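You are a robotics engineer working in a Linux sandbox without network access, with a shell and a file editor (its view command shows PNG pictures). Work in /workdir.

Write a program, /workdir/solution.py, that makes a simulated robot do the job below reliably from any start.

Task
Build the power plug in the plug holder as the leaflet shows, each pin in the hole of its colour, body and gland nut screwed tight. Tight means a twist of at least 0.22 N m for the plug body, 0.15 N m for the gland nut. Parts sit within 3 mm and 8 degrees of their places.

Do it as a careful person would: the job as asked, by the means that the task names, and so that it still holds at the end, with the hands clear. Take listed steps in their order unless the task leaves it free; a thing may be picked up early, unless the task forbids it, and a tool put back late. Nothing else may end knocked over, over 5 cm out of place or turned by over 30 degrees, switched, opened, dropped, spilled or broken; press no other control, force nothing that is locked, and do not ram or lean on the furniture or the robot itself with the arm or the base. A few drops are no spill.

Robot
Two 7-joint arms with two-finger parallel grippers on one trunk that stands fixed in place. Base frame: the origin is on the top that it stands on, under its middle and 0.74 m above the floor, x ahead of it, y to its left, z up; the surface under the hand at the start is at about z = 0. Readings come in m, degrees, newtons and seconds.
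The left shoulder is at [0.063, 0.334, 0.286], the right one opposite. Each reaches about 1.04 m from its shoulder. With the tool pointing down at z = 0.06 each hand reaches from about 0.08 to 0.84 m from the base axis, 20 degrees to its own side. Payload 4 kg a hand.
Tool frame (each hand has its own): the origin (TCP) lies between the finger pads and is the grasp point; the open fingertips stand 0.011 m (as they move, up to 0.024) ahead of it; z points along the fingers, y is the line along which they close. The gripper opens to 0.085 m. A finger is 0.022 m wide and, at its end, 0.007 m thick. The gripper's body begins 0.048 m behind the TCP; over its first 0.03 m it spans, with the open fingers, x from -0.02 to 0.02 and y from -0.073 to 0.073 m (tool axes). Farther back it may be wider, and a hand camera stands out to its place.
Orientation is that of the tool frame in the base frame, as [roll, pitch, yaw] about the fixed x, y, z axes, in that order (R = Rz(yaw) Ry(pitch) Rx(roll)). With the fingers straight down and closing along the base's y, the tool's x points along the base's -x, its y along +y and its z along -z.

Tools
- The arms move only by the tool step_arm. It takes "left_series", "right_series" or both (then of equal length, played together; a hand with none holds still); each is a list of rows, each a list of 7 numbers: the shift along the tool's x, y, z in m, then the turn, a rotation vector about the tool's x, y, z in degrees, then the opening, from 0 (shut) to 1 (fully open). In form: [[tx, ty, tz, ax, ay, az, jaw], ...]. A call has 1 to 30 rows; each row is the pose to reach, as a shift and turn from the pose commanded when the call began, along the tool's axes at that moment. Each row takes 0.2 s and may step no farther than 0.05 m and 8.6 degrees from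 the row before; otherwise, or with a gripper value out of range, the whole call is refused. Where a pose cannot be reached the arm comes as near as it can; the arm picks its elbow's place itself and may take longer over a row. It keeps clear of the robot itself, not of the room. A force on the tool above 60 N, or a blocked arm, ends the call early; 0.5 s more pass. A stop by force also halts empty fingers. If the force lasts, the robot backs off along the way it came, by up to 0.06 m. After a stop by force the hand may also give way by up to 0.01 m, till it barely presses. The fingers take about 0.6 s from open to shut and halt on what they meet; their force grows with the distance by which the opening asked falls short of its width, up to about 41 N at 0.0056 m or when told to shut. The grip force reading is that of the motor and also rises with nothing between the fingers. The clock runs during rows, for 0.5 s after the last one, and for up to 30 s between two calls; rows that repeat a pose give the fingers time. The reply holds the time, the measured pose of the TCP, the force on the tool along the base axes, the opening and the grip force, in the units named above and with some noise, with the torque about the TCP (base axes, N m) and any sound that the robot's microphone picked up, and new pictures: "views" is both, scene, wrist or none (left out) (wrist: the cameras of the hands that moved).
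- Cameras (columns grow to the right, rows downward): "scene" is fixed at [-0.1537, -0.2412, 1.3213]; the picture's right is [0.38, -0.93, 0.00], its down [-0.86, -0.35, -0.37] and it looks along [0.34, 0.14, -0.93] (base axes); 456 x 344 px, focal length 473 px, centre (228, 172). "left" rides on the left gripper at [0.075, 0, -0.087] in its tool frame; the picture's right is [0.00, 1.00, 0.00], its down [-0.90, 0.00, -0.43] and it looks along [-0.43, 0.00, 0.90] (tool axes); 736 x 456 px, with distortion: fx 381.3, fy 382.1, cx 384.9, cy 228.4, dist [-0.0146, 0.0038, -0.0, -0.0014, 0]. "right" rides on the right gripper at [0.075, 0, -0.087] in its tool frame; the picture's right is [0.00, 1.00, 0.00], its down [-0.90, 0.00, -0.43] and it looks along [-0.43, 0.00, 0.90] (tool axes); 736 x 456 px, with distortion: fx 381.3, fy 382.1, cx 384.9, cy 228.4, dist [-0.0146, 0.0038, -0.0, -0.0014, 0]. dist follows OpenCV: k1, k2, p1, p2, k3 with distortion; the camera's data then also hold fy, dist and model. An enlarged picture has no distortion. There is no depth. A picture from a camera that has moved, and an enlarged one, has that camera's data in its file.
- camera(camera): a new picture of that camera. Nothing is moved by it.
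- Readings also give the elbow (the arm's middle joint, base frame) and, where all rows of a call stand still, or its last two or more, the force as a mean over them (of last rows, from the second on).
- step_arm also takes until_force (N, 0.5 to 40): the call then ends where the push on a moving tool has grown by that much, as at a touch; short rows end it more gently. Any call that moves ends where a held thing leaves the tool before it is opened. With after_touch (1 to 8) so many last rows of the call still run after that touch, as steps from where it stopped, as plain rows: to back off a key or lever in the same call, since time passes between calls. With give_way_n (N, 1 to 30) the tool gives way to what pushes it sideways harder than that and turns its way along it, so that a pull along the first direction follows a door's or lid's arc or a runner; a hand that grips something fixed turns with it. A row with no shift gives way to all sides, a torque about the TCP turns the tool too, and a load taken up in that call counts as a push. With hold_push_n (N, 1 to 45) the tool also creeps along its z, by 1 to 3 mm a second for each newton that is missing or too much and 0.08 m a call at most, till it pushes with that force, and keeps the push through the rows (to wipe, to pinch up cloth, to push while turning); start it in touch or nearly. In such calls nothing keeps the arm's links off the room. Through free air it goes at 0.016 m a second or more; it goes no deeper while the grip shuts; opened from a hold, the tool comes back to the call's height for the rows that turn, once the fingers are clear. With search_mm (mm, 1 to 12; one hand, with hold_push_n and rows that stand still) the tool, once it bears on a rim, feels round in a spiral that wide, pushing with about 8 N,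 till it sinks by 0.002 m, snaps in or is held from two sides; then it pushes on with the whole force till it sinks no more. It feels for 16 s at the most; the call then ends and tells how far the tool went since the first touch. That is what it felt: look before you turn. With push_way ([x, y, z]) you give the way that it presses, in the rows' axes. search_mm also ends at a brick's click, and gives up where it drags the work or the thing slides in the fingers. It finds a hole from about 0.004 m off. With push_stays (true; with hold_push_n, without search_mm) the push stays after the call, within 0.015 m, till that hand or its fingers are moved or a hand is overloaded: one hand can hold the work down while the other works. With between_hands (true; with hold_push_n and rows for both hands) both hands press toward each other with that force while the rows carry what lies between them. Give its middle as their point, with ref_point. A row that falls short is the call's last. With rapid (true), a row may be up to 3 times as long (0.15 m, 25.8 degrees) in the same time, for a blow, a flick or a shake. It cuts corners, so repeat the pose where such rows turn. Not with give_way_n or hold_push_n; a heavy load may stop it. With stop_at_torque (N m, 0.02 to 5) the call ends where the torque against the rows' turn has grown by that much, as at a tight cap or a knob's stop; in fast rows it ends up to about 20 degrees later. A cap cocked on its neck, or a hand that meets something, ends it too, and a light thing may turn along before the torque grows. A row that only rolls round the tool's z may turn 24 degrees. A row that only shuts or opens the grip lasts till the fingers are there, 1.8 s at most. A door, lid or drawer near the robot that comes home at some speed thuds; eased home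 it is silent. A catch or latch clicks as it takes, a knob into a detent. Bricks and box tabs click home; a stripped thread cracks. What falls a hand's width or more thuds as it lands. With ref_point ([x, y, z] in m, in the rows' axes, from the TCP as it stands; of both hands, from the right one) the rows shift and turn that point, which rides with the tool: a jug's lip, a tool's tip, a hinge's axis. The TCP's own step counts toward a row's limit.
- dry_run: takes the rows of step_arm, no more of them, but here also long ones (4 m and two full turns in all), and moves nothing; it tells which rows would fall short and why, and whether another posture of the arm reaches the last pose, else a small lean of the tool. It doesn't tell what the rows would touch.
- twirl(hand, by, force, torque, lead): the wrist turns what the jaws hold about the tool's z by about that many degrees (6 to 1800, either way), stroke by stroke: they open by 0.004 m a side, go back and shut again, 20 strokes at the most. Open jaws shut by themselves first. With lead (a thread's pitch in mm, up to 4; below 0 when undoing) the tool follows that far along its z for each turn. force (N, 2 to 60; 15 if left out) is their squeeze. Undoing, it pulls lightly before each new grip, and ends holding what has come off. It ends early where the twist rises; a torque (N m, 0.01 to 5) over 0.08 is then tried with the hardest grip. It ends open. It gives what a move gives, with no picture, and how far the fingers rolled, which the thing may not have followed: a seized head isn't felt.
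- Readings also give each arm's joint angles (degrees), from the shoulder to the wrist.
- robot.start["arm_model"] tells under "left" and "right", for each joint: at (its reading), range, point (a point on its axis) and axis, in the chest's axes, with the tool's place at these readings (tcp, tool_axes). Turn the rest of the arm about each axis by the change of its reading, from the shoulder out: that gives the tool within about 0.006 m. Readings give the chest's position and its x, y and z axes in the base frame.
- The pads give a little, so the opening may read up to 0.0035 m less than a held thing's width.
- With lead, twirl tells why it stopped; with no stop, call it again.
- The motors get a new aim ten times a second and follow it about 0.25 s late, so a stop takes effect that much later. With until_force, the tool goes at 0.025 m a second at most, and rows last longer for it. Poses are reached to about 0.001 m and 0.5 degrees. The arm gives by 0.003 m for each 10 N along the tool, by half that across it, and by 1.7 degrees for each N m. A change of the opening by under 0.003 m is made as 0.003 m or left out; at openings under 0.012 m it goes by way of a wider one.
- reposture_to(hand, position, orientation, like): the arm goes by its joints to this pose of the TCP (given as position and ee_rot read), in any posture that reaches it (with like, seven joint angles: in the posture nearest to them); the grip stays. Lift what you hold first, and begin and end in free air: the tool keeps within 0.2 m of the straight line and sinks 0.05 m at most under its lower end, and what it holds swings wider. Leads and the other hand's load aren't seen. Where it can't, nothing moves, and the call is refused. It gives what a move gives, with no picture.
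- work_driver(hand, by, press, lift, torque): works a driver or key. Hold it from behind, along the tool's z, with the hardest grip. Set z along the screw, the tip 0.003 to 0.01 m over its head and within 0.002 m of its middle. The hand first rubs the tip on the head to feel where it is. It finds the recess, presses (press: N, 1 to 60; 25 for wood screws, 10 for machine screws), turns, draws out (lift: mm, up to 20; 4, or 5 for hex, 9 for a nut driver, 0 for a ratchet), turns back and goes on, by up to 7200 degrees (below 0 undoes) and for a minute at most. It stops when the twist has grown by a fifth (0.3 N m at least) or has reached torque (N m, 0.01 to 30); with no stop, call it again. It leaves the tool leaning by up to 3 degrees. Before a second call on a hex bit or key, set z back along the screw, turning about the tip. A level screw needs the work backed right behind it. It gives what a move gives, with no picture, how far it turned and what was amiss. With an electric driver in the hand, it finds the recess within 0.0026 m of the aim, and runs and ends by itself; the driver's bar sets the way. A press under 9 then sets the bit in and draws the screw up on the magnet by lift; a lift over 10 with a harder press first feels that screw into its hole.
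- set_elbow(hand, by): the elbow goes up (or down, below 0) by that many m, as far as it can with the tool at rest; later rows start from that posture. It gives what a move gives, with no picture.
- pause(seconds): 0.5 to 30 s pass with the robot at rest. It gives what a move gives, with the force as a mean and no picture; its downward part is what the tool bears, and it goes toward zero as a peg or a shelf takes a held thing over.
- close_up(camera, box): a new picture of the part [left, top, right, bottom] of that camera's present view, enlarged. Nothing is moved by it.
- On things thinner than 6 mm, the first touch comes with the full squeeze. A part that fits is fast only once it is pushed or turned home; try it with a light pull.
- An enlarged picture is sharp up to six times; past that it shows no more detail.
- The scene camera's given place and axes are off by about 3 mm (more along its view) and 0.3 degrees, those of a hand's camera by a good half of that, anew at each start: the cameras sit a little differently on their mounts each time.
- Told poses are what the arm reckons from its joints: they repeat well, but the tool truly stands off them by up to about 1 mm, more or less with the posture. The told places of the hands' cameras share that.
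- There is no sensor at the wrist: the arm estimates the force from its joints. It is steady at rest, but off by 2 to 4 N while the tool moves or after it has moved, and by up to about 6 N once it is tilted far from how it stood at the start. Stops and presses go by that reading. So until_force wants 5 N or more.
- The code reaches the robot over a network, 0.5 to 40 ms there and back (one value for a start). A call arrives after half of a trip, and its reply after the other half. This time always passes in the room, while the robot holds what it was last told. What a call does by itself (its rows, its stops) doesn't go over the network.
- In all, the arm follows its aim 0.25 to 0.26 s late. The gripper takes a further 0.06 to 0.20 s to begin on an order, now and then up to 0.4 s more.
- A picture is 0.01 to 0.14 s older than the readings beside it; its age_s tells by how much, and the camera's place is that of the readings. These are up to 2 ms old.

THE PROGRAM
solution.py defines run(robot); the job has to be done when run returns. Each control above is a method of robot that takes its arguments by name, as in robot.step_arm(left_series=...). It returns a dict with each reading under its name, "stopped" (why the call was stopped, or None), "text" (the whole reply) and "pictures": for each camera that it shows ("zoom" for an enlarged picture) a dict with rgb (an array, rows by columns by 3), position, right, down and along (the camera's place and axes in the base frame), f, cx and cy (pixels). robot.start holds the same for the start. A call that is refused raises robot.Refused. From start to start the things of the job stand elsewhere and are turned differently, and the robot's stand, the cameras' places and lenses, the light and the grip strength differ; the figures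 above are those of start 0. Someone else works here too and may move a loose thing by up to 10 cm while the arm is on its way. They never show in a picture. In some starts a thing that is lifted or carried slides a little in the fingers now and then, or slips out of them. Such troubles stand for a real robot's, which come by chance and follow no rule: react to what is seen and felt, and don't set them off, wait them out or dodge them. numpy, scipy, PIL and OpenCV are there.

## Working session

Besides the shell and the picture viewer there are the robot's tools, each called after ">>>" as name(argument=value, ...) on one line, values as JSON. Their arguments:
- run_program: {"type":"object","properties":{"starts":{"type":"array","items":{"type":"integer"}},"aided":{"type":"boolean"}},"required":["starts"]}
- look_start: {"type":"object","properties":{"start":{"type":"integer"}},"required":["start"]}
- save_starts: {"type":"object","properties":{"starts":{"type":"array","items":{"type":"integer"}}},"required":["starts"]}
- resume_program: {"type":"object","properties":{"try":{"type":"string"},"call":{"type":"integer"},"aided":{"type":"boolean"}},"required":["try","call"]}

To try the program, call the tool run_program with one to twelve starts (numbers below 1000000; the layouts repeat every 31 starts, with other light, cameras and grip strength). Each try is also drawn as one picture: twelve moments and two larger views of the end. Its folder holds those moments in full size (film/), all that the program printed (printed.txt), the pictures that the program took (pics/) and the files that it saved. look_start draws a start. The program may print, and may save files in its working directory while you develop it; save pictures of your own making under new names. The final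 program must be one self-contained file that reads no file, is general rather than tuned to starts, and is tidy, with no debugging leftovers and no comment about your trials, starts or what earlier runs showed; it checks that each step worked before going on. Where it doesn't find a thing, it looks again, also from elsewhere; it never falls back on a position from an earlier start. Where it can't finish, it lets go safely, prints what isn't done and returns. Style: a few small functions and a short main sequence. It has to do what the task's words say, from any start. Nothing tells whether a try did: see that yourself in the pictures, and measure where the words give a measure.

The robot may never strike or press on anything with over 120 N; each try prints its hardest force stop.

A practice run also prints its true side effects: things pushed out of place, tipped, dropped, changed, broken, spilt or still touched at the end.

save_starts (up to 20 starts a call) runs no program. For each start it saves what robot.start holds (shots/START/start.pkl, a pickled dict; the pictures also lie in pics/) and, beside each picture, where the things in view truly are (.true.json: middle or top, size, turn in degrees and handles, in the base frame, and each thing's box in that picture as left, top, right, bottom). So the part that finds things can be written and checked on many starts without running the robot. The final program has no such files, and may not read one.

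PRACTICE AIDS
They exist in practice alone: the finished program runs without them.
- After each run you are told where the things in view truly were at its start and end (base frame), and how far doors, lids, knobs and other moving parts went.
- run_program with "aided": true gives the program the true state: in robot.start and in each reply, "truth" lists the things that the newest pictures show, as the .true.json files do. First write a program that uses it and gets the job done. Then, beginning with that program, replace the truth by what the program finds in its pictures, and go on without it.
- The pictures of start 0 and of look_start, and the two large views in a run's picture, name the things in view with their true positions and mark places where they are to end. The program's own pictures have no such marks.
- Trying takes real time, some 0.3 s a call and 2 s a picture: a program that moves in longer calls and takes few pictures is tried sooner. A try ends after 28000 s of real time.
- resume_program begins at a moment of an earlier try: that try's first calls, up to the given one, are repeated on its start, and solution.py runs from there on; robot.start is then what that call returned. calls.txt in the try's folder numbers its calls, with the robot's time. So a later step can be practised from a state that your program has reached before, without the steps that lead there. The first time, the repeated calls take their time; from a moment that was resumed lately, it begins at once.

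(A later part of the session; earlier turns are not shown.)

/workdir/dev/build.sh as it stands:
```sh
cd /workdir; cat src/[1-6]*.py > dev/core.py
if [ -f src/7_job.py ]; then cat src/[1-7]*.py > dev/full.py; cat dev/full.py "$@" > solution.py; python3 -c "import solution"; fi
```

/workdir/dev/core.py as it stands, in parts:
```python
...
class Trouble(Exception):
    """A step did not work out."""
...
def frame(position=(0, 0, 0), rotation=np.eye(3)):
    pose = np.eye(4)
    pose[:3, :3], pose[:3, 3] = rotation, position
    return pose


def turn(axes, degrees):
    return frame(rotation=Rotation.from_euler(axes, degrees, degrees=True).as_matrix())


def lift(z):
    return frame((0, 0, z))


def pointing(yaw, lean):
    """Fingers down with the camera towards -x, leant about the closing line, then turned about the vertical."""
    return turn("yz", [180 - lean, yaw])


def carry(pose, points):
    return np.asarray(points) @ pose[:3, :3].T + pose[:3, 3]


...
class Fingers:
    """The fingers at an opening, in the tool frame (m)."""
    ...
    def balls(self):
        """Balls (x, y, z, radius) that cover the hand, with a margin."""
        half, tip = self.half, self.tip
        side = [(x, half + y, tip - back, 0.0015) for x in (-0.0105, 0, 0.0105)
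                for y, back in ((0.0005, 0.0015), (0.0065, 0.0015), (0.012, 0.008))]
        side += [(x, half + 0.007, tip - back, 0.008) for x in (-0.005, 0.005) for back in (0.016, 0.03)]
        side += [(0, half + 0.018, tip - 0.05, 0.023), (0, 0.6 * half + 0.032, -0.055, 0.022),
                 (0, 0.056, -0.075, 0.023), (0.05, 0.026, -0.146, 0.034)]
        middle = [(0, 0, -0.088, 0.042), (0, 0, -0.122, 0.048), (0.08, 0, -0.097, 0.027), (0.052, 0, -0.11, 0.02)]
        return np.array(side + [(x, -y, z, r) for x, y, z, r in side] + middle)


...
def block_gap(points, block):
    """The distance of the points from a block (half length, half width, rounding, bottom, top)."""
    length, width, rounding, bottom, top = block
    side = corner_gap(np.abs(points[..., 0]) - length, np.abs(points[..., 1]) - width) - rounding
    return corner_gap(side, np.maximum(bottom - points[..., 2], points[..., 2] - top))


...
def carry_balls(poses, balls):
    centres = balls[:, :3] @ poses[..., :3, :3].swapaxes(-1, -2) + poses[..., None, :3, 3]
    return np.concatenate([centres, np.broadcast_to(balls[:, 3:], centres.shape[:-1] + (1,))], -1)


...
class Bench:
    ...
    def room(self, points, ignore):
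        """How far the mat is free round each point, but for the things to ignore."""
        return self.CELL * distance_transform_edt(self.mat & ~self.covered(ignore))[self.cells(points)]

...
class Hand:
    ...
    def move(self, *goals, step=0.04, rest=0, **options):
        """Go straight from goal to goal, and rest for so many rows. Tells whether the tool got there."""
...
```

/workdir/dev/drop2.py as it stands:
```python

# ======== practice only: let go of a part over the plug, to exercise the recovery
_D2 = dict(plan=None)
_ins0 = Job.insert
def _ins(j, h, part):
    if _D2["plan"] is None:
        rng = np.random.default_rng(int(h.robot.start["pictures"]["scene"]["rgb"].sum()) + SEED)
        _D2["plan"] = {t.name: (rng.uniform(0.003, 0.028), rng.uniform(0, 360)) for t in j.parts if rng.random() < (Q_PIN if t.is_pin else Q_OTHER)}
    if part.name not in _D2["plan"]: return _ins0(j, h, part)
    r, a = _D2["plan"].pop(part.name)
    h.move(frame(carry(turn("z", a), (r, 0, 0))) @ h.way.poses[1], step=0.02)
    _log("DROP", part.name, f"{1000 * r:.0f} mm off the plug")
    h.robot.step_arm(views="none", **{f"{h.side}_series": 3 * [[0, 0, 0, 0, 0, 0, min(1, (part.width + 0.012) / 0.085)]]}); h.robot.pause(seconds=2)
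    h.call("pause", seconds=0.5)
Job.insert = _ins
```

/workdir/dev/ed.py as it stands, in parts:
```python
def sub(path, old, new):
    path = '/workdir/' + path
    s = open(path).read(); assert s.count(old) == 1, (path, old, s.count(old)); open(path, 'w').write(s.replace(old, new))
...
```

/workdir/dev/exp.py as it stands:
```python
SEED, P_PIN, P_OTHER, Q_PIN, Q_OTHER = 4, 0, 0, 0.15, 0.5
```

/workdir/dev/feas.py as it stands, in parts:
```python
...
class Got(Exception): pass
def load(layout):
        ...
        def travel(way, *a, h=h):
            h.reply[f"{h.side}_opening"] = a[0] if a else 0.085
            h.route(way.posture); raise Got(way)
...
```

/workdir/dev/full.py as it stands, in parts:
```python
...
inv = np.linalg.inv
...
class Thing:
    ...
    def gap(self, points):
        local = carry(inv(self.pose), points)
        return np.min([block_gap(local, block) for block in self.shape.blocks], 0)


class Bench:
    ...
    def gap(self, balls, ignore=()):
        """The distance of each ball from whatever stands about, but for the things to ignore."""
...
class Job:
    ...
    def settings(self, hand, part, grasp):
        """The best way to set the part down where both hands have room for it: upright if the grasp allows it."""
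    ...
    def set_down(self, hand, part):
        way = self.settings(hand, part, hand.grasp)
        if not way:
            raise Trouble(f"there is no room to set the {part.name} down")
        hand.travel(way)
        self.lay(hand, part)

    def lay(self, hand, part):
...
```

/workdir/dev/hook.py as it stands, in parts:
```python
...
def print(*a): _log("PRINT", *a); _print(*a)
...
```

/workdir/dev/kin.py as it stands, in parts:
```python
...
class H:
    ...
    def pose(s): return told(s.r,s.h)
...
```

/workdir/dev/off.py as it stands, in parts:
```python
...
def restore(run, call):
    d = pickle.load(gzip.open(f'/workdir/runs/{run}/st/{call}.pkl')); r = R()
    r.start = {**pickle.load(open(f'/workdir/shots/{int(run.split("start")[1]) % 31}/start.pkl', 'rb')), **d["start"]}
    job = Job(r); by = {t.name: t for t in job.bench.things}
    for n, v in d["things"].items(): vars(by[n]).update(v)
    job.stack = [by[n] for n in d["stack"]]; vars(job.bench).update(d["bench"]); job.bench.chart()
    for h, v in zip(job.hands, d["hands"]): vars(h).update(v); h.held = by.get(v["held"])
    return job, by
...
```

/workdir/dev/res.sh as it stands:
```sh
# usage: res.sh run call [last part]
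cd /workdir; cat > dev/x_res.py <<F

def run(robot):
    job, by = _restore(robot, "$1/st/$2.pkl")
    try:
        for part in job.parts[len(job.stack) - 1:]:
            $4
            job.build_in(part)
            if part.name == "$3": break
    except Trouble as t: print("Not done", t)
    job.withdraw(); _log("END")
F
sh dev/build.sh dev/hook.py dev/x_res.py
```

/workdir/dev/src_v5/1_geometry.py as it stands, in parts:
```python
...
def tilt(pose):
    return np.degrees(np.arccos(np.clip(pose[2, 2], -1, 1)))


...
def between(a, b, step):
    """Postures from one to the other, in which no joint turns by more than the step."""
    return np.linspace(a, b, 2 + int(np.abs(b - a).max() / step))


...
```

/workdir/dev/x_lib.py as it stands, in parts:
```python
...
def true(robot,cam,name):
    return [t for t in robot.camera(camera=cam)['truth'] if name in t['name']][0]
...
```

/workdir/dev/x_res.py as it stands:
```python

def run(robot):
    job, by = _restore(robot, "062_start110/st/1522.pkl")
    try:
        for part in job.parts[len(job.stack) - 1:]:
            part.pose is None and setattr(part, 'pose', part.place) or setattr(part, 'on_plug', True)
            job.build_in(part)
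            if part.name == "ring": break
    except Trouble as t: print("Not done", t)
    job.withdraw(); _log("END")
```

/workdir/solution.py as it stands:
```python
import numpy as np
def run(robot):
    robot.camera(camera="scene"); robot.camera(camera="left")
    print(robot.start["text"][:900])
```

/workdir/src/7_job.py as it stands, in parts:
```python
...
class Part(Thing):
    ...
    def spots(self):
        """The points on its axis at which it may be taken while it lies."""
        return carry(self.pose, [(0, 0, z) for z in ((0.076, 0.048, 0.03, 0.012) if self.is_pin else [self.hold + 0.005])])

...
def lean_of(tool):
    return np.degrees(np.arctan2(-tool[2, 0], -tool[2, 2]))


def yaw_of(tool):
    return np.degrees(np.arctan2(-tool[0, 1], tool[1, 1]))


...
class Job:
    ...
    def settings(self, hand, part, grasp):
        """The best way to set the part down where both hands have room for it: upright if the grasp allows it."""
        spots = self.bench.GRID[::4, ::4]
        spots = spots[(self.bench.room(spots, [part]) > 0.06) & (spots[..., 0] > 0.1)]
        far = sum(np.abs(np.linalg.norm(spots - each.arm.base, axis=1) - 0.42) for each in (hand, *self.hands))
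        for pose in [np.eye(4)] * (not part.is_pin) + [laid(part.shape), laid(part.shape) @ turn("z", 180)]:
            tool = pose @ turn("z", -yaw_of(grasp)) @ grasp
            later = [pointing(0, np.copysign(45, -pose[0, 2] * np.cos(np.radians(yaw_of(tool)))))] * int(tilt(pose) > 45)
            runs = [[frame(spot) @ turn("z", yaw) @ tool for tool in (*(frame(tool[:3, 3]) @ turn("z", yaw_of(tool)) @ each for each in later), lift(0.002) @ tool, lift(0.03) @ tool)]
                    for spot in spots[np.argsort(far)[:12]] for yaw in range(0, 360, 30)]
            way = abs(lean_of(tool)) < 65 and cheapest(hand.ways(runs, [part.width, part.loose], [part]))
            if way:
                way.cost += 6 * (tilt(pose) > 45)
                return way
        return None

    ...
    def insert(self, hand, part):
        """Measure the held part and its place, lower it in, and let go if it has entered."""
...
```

View /workdir/dev/a.png

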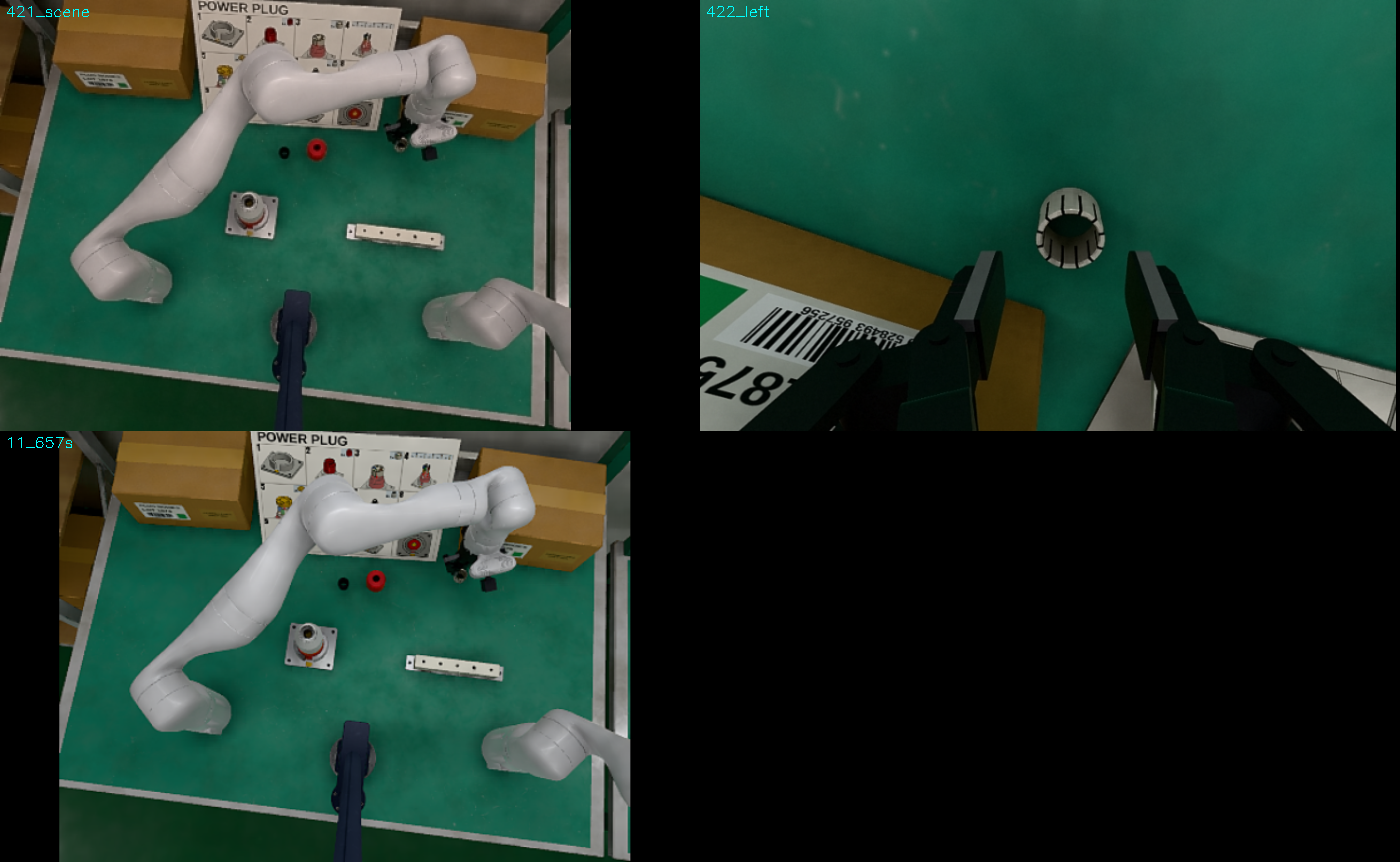

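```bash
cd /workdir/dev; cat > t28.py <<'E'
from off import *
import json, glob
f = glob.glob('/workdir/shots/25/**/*scene*.true.json', recursive=True)[0]; t = json.load(open(f)); t = t['things'] if isinstance(t, dict) else t
for x in t:
    if 'carton' in x['name'] or 'leaflet' in x['name']: print(x)
job, by = restore('069_start149', 360); b = job.bench
tool = frame((0.4558, -0.2069, 0.0662)) @ turn("xyz", [-179.4, 0.3, -159.1])
balls = carry_balls(tool, Fingers(0.044).balls()); g = b.gap(balls, b.things)
c = [x for x in t if 'carton' in x['name'] and x['centre'][1] < 0][0]; P = frame(c['centre']) @ turn('z', c['yaw']); s = np.array(c['size']) / 2
tg = block_gap(carry(inv(P), balls[:, :3]), (s[0], s[1], 0, -s[2], s[2])) - balls[:, 3]
for i in np.argsort(tg)[:5]: print(Fingers(0.044).balls()[i], (balls[i] * 1000).round(), round(g[i] * 1000, 1), round(tg[i] * 1000, 1))
print(carry(P, [(a * s[0], d * s[1], s[2]) for a in (-1, 1) for d in (-1, 1)]))
E
python3 t28.py; cat feas.py | head -40
```

```text
{'name': 'leaflet', 'centre': [0.57, 0.07, 0.133], 'size': [0.42, 0.193, 0.265], 'yaw': -87.0, 'tilt': 0, 'foot_top_z': [0.0, 0.265], 'box': [146, 29, 292, 127]}
{'name': 'parts carton', 'centre': [0.605, -0.34, 0.075], 'size': [0.28, 0.2, 0.15], 'yaw': -92.0, 'tilt': 0, 'foot_top_z': [0.0, 0.15], 'box': [292, 49, 381, 135]}
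[ 0.   -0.06 -0.07  0.02] [ 475. -259.  142.   23.] 7.0 9.6
[ 0.    0.   -0.09  0.04] [ 455. -206.  154.   42.] 8.0 12.7
[ 0.   -0.05 -0.06  0.02] [ 471. -249.  122.   22.] 18.0 14.7
[ 0.   -0.04 -0.03  0.02] [ 470. -244.   95.   23.] 17.0 15.4
[ 0.    0.   -0.12  0.05] [ 455. -206.  188.   48.] 18.3 18.8
[[ 0.51 -0.2   0.15]
 [ 0.71 -0.2   0.15]
 [ 0.5  -0.48  0.15]
 [ 0.7  -0.48  0.15]]
from off import *
import time
RUNS = {}
for d in sorted(glob.glob('/workdir/runs/0[45]*_start*')):
    if glob.glob(d + '/st/*.pkl') and os.path.basename(d)[:3] >= '046' and os.path.basename(d)[:3] != '048': RUNS.setdefault(int(d.split('start')[1]) % 31, os.path.basename(d))
class Got(Exception): pass
def load(layout):
    run = RUNS[layout]; first = min(int(os.path.basename(f)[:-4]) for f in glob.glob(f'/workdir/runs/{run}/st/*'))
    job, by = restore(run, first); b = job.bench; mat = b.mat; b.pallor = b.pallor * 0
    for v in pics(run, 1, first):
        px = v.pixels(b.GRID); b.pallor += v.shows(px) * sample(v.masks["light"] - v.masks["yellow"], px)
    b.chart()
    for h in job.hands:
        h.reply = {**h.reply, f"{h.side}_joint angles": np.degrees(Hand.PARKED), f"{h.side}_opening": 0.085}; h.parked = True
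        def travel(way, *a, h=h):
            h.reply[f"{h.side}_opening"] = a[0] if a else 0.085
            h.route(way.posture); raise Got(way)
        h.travel = travel
    return job, by
def attempt(job, f, *a):
    for n in range(6):
        try: f(*a); return "?"
        except Got as g: return "ok" + "r" * n
        except Trouble as t:
            if "route" not in str(t): return "NO"
    return "NOROUTE"
def pickable(job, p):
    for h in job.hands: h.barred, h.unreached = [], []
    p.cramped = False; out = ""
    for n in range(8):
        w = job.plan(p)
        if not w and not p.cramped: p.cramped = True; out += "c"; continue
        if not w:
            pose = p.pose; r = attempt(job, lambda: (setattr(p, "pose", pose), job.draw(p))); p.pose = pose; return out + "shove-" + r
        try: w.hand.travel(w)
        except Got: return out + "ok"
        except Trouble: out += "r"
    return out + "NOROUTE"
def draw(job):
    b = job.bench; im = np.zeros(b.mat.shape + (3,), np.uint8); im[b.mat] = (60, 120, 0); im[b.covered()] = (200, 200, 200)
```

```bash
cd /workdir; cat > dev/x_main.py <<'E'

def run(robot):
    job = Job(robot); h = job.hands[1]; h.jaw = 0.03
    for opening in (0.03, 0.085):
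      h.jaw = opening
      for yaw in (0, 15, 30, 50, 70, 90):
        row = []
        for dist in (35, 42, 49, 56, 63, 70, 77, 84):
            top = frame((0.505 - dist / 1000, -0.34, 0.19)) @ turn("z", -2) @ pointing(yaw, 0)
            h.move(top, rest=2)
            h.move(lift(-0.02) @ top, step=0.02)
            ok = h.move(lift(-0.16) @ top, until_force=6, step=0.005)
            z = h.pose[2, 3]
            balls = Fingers(opening).balls(); zs = np.arange(0.19, 0.03, -0.001)
            c = frame((0.605, -0.34, 0)) @ turn("z", -2)
            g = [(block_gap(carry(inv(c), b[:, :3]), (0.1, 0.14, 0, 0, 0.15)) - b[:, 3]).min() for b in (carry_balls(lift(q - 0.19) @ top, balls) for q in zs)]
            m = next((q for q, x in zip(zs, g) if x < 0), None)
            row.append(f"{dist}:{'--' if ok else round(150 - 1000 * z)}/{'--' if m is None else round(150 - 1000 * m)}")
            h.move(top, step=0.02)
        print(opening, yaw, "  ".join(row))
E
sh dev/build.sh dev/x_main.py; python3 - <<'E'
import json,glob
for s in range(31):
    f = glob.glob(f'/workdir/shots/{s}/**/*scene*.true.json', recursive=True)
    if not f: continue
    t = json.load(open(f[0])); t = t['things'] if isinstance(t, dict) else t
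    if any(x['name']=='parts carton' and x['centre'][:2]==[0.605,-0.34] for x in t): print(s, [(x['name'],x['centre'][:2]) for x in t if x['centre'][0]>0.33 and x['centre'][1]<-0.2])
E
```

```text
0 [('clamping cage', [0.447, -0.342]), ('parts carton', [0.605, -0.34])]
2 [('parts carton', [0.605, -0.34])]
8 [('cable grommet', [0.347, -0.315]), ('parts carton', [0.605, -0.34])]
18 [('parts carton', [0.605, -0.34])]
20 [('parts carton', [0.605, -0.34])]
22 [('parts carton', [0.605, -0.34])]
25 [('clamping cage', [0.454, -0.206]), ('parts carton', [0.605, -0.34])]
```

>>> run_program(starts=[2], aided=true)

```text
start 2: the program ran to its end; ended at 827 s after 443 calls; force stops 0; side effects: none; picture: runs/071_start2/film.png
truly, at the start (base frame, m): plug shell middle [0.249, 0.016, 0.032], turned -4.0 degrees; contact carrier middle [0.184, 0.487, 0.015], turned -26.0 degrees; pin retainer middle [0.361, 0.124, 0.006], turned 26.0 degrees; sealing ring middle [0.384, 0.225, 0.004], turned -89.0 degrees; clamping cage middle [0.073, -0.097, 0.012], turned -73.0 degrees; cable grommet middle [0.172, -0.263, 0.013], turned -119.0 degrees; plug body middle [0.432, 0.351, 0.03], turned -79.0 degrees; gland nut middle [0.124, 0.045, 0.017], turned 103.0 degrees; leaflet middle [0.582, 0.054, 0.133], turned -76.0 degrees; parts carton middle [0.605, -0.34, 0.075], turned -92.0 degrees; parts carton middle [0.605, 0.46, 0.075], turned -87.0 degrees
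truly, at the end (base frame, m): plug shell middle [0.249, 0.016, 0.032], turned -4.0 degrees; contact carrier middle [0.184, 0.487, 0.015], turned -26.0 degrees; green contact pin middle [0.23, -0.248, 0.049], turned -90.0 degrees; black contact pin middle [0.23, -0.286, 0.048], turned -90.0 degrees; grey contact pin middle [0.23, -0.172, 0.048], turned -90.0 degrees; blue contact pin middle [0.23, -0.21, 0.048], turned -90.0 degrees; pin retainer middle [0.361, 0.124, 0.006], turned 26.0 degrees; sealing ring middle [0.384, 0.225, 0.004], turned -89.0 degrees; clamping cage middle [0.073, -0.097, 0.012], turned -73.0 degrees; cable grommet middle [0.172, -0.263, 0.013], turned -119.0 degrees; plug body middle [0.432, 0.351, 0.03], turned -79.0 degrees; gland nut middle [0.124, 0.045, 0.017], turned 103.0 degrees; parts carton middle [0.604, -0.34, 0.075], turned -92.0 degrees; leaflet middle [0.582, 0.054, 0.133], turned -76.0 degrees; parts carton middle [0.605, 0.46, 0.075], turned -87.0 degrees
0.03 0 35:83/65  42:83/86  49:84/--  56:--/--  63:--/--  70:--/--  77:--/--  84:--/--
0.03 15 35:83/65  42:83/86  49:83/--  56:--/--  63:--/--  70:--/--  77:--/--  84:--/--
0.03 30 35:34/13  42:68/50  49:83/66  56:--/--  63:--/--  70:--/--  77:--/--  84:--/--
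0.03 50 35:20/6  42:23/11  49:48/42  56:64/57  63:--/64  70:--/--  77:--/--  84:--/--
0.03 70 35:21/4  42:23/7  49:29/13  56:46/42  63:66/55  70:--/60  77:--/--  84:--/--
0.03 90 35:-30/4  42:-19/6  49:-10/10  56:-5/25  63:-2/53  70:6/57  77:12/66  84:17/--
0.085 0 35:83/65  42:83/86  49:83/--  56:--/--  63:--/--  70:--/--  77:--/--  84:--/--
0.085 15 35:83/27  42:83/86  49:83/--  56:--/--  63:--/--  70:--/--  77:--/--  84:--/--
0.085 30 35:28/-9  42:35/20  49:83/26  56:--/--  63:--/--  70:--/--  77:--/--  84:--/--
0.085 50 35:-11/-10  42:-11/-10  49:28/-4  56:33/19  63:35/24  70:--/--  77:--/--  84:--/--
0.085 70 35:-11/-10  42:-10/-10  49:-11/-10  56:28/-3  63:31/18  70:34/21  77:--/29  84:--/--
0.085 90 35:-29/-10  42:-19/-10  49:-14/-10  56:-5/-3  63:4/17  70:10/19  77:16/24  84:21/--
```

```bash
cd /workdir/dev; sed -n 40,80p feas.py; cat f0.txt f1.txt | cut -c1-200 | head -40
```

```text
    b = job.bench; im = np.zeros(b.mat.shape + (3,), np.uint8); im[b.mat] = (60, 120, 0); im[b.covered()] = (200, 200, 200)
    im[b.fences[0][0] < 0] = (0, 150, 150); im[b.fences[4][0] < 0] = (0, 0, 150); im[b.fences[3][0] < 0] = (0, 0, 220)
    return cv2.resize(im[::-1, ::-1][25:115, 25:190], None, fx=2, fy=2, interpolation=cv2.INTER_NEAREST)
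if __name__ == "__main__":
    if sys.argv[1] == "maps":
        ims = [cv2.putText(draw(load(l)[0]), str(l), (5, 170), 0, 0.6, (255, 255, 255)) for l in sorted(RUNS)]; ims += [ims[0] * 0] * (-len(ims) % 5)
        cv2.imwrite("a.png", np.vstack([np.hstack(ims[i:i + 5]) for i in range(0, len(ims), 5)])); sys.exit()
    for layout in (sorted(RUNS)[int(sys.argv[1][1]):: 2] if sys.argv[1][0] == "h" else map(int, sys.argv[1:])):
        t = time.time(); job, by = load(layout); notes = []
        for p in job.parts:
            r = pickable(job, p)
            if r != "ok": notes.append(f"{p.name}:{r}")
            p.pose = p.place; p.on_plug = True
            job.hands[0].parked = False; r = attempt(job, job.check, p) if p.name in ("shell", "nut") else "ok"; job.hands[0].parked = True
            if r != "ok": notes.append(f"check {p.name}:{r}")
            if p.shape is RING:
                for bearing in range(0, 360, 30):
                    p.pose = p.place @ hooked(bearing); r = attempt(job, job.unhook, p)
                    if r != "ok": notes.append(f"unhook{bearing}:{r}")
                p.pose = p.place; r = attempt(job, job.press_home, p)
                if r != "ok": notes.append(f"press:{r}")
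            if p.thread:
                r = attempt(job, job.screw, p); p.tight = True; p.pose = p.place
                if r != "ok": notes.append(f"screw {p.name}:{r}")
            job.stack.append(p)
        print(layout, notes, f"{time.time() - t:.0f}s", flush=True)
14 pin holder ok [361.  48.   7.] 111
14 carrier base ok [137. 293.  22.] 24
14 pin leaflet ok [518. 119.   7.] -179
14 carrier leaflet ok [ 468. -177.   22.] 125
14 shell base ok [ 50. 231.  30.] 47
14 retainer base ok [ 62. 251.   6.] 999
14 body leaflet cok [ 462. -138.   30.] 87
14 pin base ok [ 65. 239.   7.] 72
14 grommet leaflet ok [ 473. -154.   12.] 999
14 carrier rack ok [ 250. -124.   23.] 178
14 body rack ok [ 243. -131.   30.] -96
14 cage mast cshove-ok [ 4. 76. 14.] -127
3 nut holder ok [210.  71.  22.] 86
3 body mast cok [ 15. -81.  30.] 163
3 cage rack ok [ 318. -175.   12.] 999
3 ring rack ok [ 328. -209.    4.] 999
3 pin base ok [119. 299.   7.] -88
3 body leaflet cok [529. 151.  30.] 107
3 nut rack cok [ 235. -187.   22.] -133
3 cage base cshove-ok [ 16. 275.  14.] -107
3 carrier carton cshove-ok [553. 238.  22.] -74
3 body leaflet ok [530.  78.  40.] 999
3 grommet rack ok [ 314. -244.   14.] -30
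3 retainer leaflet ok [506. -96.   6.] 999
14 grommet rack ok [ 282. -126.   12.] 999
14 nut leaflet cok [524.  88.  22.] -65
14 pin carton ok [524. 317.   7.] -162
14 shell holder ok [213. 135.  30.] 38
14 cage base ok [105. 283.  14.] -23
14 ring carton ok [533. 299.   4.] 999
14 pin holder ok [331. -22.   7.] -69
14 shell rack ok [ 318. -114.   30.] 42
14 body holder ok [249. 158.  30.] -64
14 carrier carton ok [548. 250.  15.] 999
14 pin rack ok [ 262. -119.    7.] -21
14 grommet holder ok [334. 150.  13.] -9
5 pin base cshove-NO [-12. 303.   7.] -22
5 pin base ok [ 97. 413.   7.] -144
5 pin mast ok [-3. 86.  7.] -45
5 shell rack ok [175. -47.  29.] -3
```

```bash
cd /workdir; sh dev/build.sh dev/hook.py; cd dev; (timeout 560 python3 feas.py h0 > f0a.txt 2>&1 &); timeout 560 python3 feas.py h1 > f1a.txt 2>&1; sleep 15; cat f0a.txt f1a.txt | sort -n | cut -c1-200
```

```text
0 [] 21s
1 [] 19s
2 [] 21s
3 [] 26s
4 [] 24s
5 [] 20s
6 [] 41s
7 [] 22s
8 [] 20s
9 [] 27s
10 [] 22s
11 [] 27s
12 [] 27s
13 [] 18s
14 [] 25s
15 [] 22s
16 [] 19s
17 [] 21s
18 [] 21s
19 [] 22s
20 [] 18s
21 [] 19s
22 [] 20s
23 [] 18s
24 [] 33s
25 ['body:cok'] 18s
26 [] 23s
27 [] 34s
29 [] 41s
```

```bash
cd /workdir/dev; python3 - <<'E'
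from ed import *
sub(S, "middle = [(0, 0, -0.088, 0.042), (0, 0, -0.122, 0.048),", "middle = [(0, 0, -0.1, 0.055), (0, 0, -0.128, 0.048),")
between(J, "            tool = pose @ turn(\"z\", -yaw_of(grasp)) @ grasp\n", "            way = abs(lean_of(tool)) < 65", '''            tool = lift(0.006) @ pose @ turn("z", -yaw_of(grasp)) @ grasp
            run = [tool, lift(0.025) @ tool]
            if tilt(pose) > 45:  # there must also be room to take it again with the lean that seats it
                run.insert(0, frame(tool[:3, 3]) @ pointing(yaw_of(tool), np.copysign(45, -pose[0, 2] * np.cos(np.radians(yaw_of(tool))))))
            runs = [frame(spot) @ turn("z", yaw) @ run for spot in spots[np.argsort(far)[:12]] for yaw in range(0, 360, 30)]
''')
E
cat ed.py; grep -n "def pointing" -A4 ../src/1_geometry.py; grep -n "def settings" -A18 ../src/7_job.py
```

```text
def sub(path, old, new):
    path = '/workdir/' + path
    s = open(path).read(); assert s.count(old) == 1, (path, old, s.count(old)); open(path, 'w').write(s.replace(old, new))
def between(path, start, end, new):
    path = '/workdir/' + path
    s = open(path).read(); assert s.count(start) == 1, (path, start, s.count(start)); a = s.index(start); b = s.index(end, a + len(start)); open(path, 'w').write(s[:a] + new + s[b:])
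J, H, F, R, V, S, G = (f'src/{n}.py' for n in ('7_job', '6_hand', '5_finding', '4_room', '3_vision', '2_shapes', '1_geometry'))
50:def pointing(yaw, lean):
51-    """Fingers down with the camera towards -x, leant about the closing line, then turned about the vertical."""
52-    return turn("yz", [180 - lean, yaw])
53-
54-
339:    def settings(self, hand, part, grasp):
340-        """The best way to set the part down where both hands have room for it: upright if the grasp allows it."""
341-        spots = self.bench.GRID[::4, ::4]
342-        spots = spots[(self.bench.room(spots, [part]) > 0.06) & (spots[..., 0] > 0.1)]
343-        far = sum(np.abs(np.linalg.norm(spots - each.arm.base, axis=1) - 0.42) for each in (hand, *self.hands))
344-        for pose in [np.eye(4)] * (not part.is_pin) + [laid(part.shape), laid(part.shape) @ turn("z", 180)]:
345-            tool = lift(0.006) @ pose @ turn("z", -yaw_of(grasp)) @ grasp
346-            run = [tool, lift(0.025) @ tool]
347-            if tilt(pose) > 45:  # there must also be room to take it again with the lean that seats it
348-                run.insert(0, frame(tool[:3, 3]) @ pointing(yaw_of(tool), np.copysign(45, -pose[0, 2] * np.cos(np.radians(yaw_of(tool))))))
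349-            runs = [frame(spot) @ turn("z", yaw) @ run for spot in spots[np.argsort(far)[:12]] for yaw in range(0, 360, 30)]
350-            way = abs(lean_of(tool)) < 65 and cheapest(hand.ways(runs, [part.width, part.loose], [part]))
351-            if way:
352-                way.cost += 6 * (tilt(pose) > 45)
353-                return way
354-        return None
355-
356-    def pickings(self, hand, part, lean):
357-        """The ways to take the part with that lean, the best first."""
```

```bash
cd /workdir/dev; python3 - <<'E'
from ed import *
sub(J, '''        way = self.settings(hand, part, hand.grasp)
        if not way:
            raise Trouble(f"there is no room to set the {part.name} down")
        hand.travel(way)
        self.lay(hand, part)
''', '''        """Set the held part down in a good place, or else just below if the mat is free there."""
        way = self.settings(hand, part, hand.grasp)
        if way:
            hand.travel(way)
        elif self.bench.room(hand.pose[:3, 3], [part]) < 0.02:
            raise Trouble(f"there is no room to set the {part.name} down")
        self.lay(hand, part)
''')
E
cd ..; sh dev/res.sh 069_start148 200 "black pin" pass; cd dev; (timeout 1500 python3 feas.py h0 > f0a.txt 2>&1; timeout 1500 python3 feas.py h1 > f1a.txt 2>&1) > /dev/null 2>&1 &
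```

```text
(no output)
```

>>> resume_program(try="069_start148", call=200, aided=true)

```text
start 148: the program ran to its end; ended at 445 s after 54 calls; force stops 0; side effects: none; picture: runs/072_start148/film.png
truly, at the start (base frame, m): plug shell middle [0.074, 0.599, 0.032], turned -14.0 degrees; contact carrier middle [0.318, 0.133, 0.015], turned -52.0 degrees; pin retainer middle [0.342, 0.41, 0.006], turned -173.0 degrees; clamping cage middle [0.186, 0.114, 0.012], turned 151.0 degrees; cable grommet middle [0.244, -0.02, 0.013], turned -6.0 degrees; plug body middle [0.335, 0.578, 0.03], turned -42.0 degrees; gland nut middle [0.017, -0.089, 0.017], turned 83.0 degrees; leaflet middle [0.518, 0.213, 0.133], turned -94.0 degrees; parts carton middle [0.555, 0.61, 0.075], turned -87.0 degrees; parts carton middle [0.555, -0.19, 0.075], turned -92.0 degrees
truly, at the end (base frame, m): plug shell middle [0.188, 0.275, 0.042], turned -91.0 degrees; contact carrier middle [0.188, 0.276, 0.069], turned -92.0 degrees; green contact pin middle [0.175, 0.276, 0.062], turned 164.0 degrees; brown contact pin middle [0.185, 0.261, 0.063], turned 163.0 degrees; black contact pin middle [0.201, 0.266, 0.063], turned -120.0 degrees; grey contact pin middle [0.18, -0.022, 0.048], turned -90.0 degrees; blue contact pin middle [0.18, -0.06, 0.048], turned -90.0 degrees; pin retainer middle [0.342, 0.41, 0.006], turned -173.0 degrees; clamping cage middle [0.186, 0.114, 0.012], turned 151.0 degrees; cable grommet middle [0.244, -0.02, 0.013], turned -6.0 degrees; plug body middle [0.335, 0.578, 0.03], turned -42.0 degrees; gland nut middle [0.017, -0.089, 0.017], turned 83.0 degrees
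```

```bash
cd /workdir; python3 dev/s2.py 072; grep -v "sight_stack" runs/072_start148/log.txt | sed 's/\[0\.[0-9]*, 0\.[0-9]*, 0\.[0-9, .]*\]/[..]/g' | cut -c1-190 | head -40
```

```text
== runs/072_start148
   0.0 #0   STATE build_in black pin
   0.0 #0   STATE inspect black pin
 359.5 #1      travel left glide  359.5s [ 75.  43.  24.  82. -19.  59. -46.] off [ 14.  24. -19.  15.]
 360.6 #3   sight black pin True o1 [..] [-0.9  1.4  1.3  0.3 -0.1  0. ] [ 302.7 -148.1    7.8] yaw -143.8 tilt 84 true [ 301. -150.    5.] yaw -139 tilt 86 [0.9s]
 360.6 #3   plan black pin left lean 0 yaw -144 cost 0.75 at [ 275.07 -168.35   27.78] [3.8s]
 366.8 #4      travel left glide  6.2s [ 85.  43.  34.  82. -25.  62. -84.] off [ 16.  29. -22.  16.]
 368.5 #7   sight black pin True o2 [0.61] [-0.9 -0.6  1.1  0.8  2.1 -0. ] [ 301.5 -148.2    8.8] yaw -144.6 tilt 86 true [ 301. -150.    5.] yaw -139 tilt 86 [0.1s]
 370.6 #10  sight black pin True o3 [0.67] [ 0.1  0.1 -0.1 -0.   1.3 -0. ] [ 301.7 -148.1    8.7] yaw -144.6 tilt 87 true [ 301. -150.    5.] yaw -139 tilt 86 [0.1s]
 378.2 #15     travel left glide black pin 2.2s [ 80.  51.  39.  88. -29.  55. -93.] off [ 21.  36. -34.  27.]
 381.4 #16     step_arm STOP stopped in row 12 (left hand): until_force [ 2.  -0.7 -1.8] z 0.0249 []
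 381.4 #16     let_go black pin part at [-201.3  288.5  -13.   -47.2   80.8   47. ] [ 2.  -0.7 -1.8]
 384.3 #18  set_down  [0.4s]
 384.3 #18  STATE inspect black pin
 388.3 #20     travel left glide  4.0s [ 63.  40.  23.  88. -18.  55. -35.] off [ 15.  25. -20.  16.]
 389.3 #22  sight black pin True o4 [..] [-1.5  1.6 -0.5  1.1 -3.5  0. ] [381.6 -60.4   8.2] yaw -121.1 tilt 87 true [380. -62.   5.] yaw -118 tilt 87 [0.8s]
 389.3 #22  plan black pin left lean 45 yaw 59 cost 1.01 at [ 357.58 -100.28   27.16] [1.0s]
 395.0 #23     travel left glide  5.7s [ 78.  68.   6.  45.  26. 100.  43.] off [ 3. 10. -8.  3.]
 396.8 #26  sight black pin True o5 [0.72] [ 3.   0.7  1.8  0.3  0.2 -0. ] [381.2 -62.5   5.3] yaw -121.4 tilt 87 true [380. -62.   5.] yaw -118 tilt 87 [0.1s]
 398.8 #29  sight black pin True o6 [0.78] [ 0.6 -0.5 -1.   0.   0.3  0. ] [381.3 -61.4   4.7] yaw -121.4 tilt 87 true [380. -62.   5.] yaw -118 tilt 87 [0.1s]
 410.7 #35     travel left glide black pin 6.7s [ 105.   50.   76.  105.  -16.   90. -123.] off [ 28.  53. -20.  36.]
 411.7 #37  sight_held black pin o7 [..] [ 0.1  0.6 -0.3  0.1  0.7  0.1] left lean -41 yaw -76 cost 0.44 at [207.47 250.01 130.87] 0.0105 [0.3s]
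 418.7 #40     let_go black pin part at [  1.8   0.3  18.8   0.2   0.1 -74.7] [1.4 1.2 0.9]
 421.8 #42  insert o9 [0.84] [ 0.1  0.1 -0.  -0.   0.   0.3] [0.9s]
 437.4 #48     travel right JOINTS  15.6s [ 78.  50.   1.  59.  -1.  71. -63.] off [-0. -0.  1. -1.]
 438.4 #51  check black pin True tint 1.00 absent grey  0.18 tint 1.00 o11 [..] [ 1.   0.3 -1.1 -0.3 -0.1 -0. ] [ 1.1  0.1 -1.1 -0.3 -0.1 -0. ] true [201. 266.  63.] yaw 150 tilt 0 [0.9s]
 445.5 #54  END
```

```bash
cd /workdir; cat >> dev/hook.py <<'E'
class _Cap(Exception): pass
_call0 = Hand.call
def _capped(h, *a, **k):
    if _S["calls"] - _S.get("since", 0) > 420: _S["since"] = _S["calls"]; raise _Cap
    return _call0(h, *a, **k)
Hand.call = _capped
_build0 = Job.build_in
def _build1(j, part):
    _S["since"] = _S["calls"]
    try: _build0(j, part)
    except _Cap: raise Trouble("practice cap") from None
Job.build_in = _build1
E
echo "SEED, P_PIN, P_OTHER, Q_PIN, Q_OTHER = 5, 0.35, 0.3, 0, 0" > dev/exp.py; sh dev/build.sh dev/hook.py dev/drop.py dev/drop2.py dev/exp.py; sleep 420; cat dev/f0a.txt dev/f1a.txt | sort -n | grep -v "\[\]"; cat dev/f0a.txt dev/f1a.txt | wc -l
```

```text
e-ok'] 29s
30 ['body:cshove-ok'] 28s
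27
```

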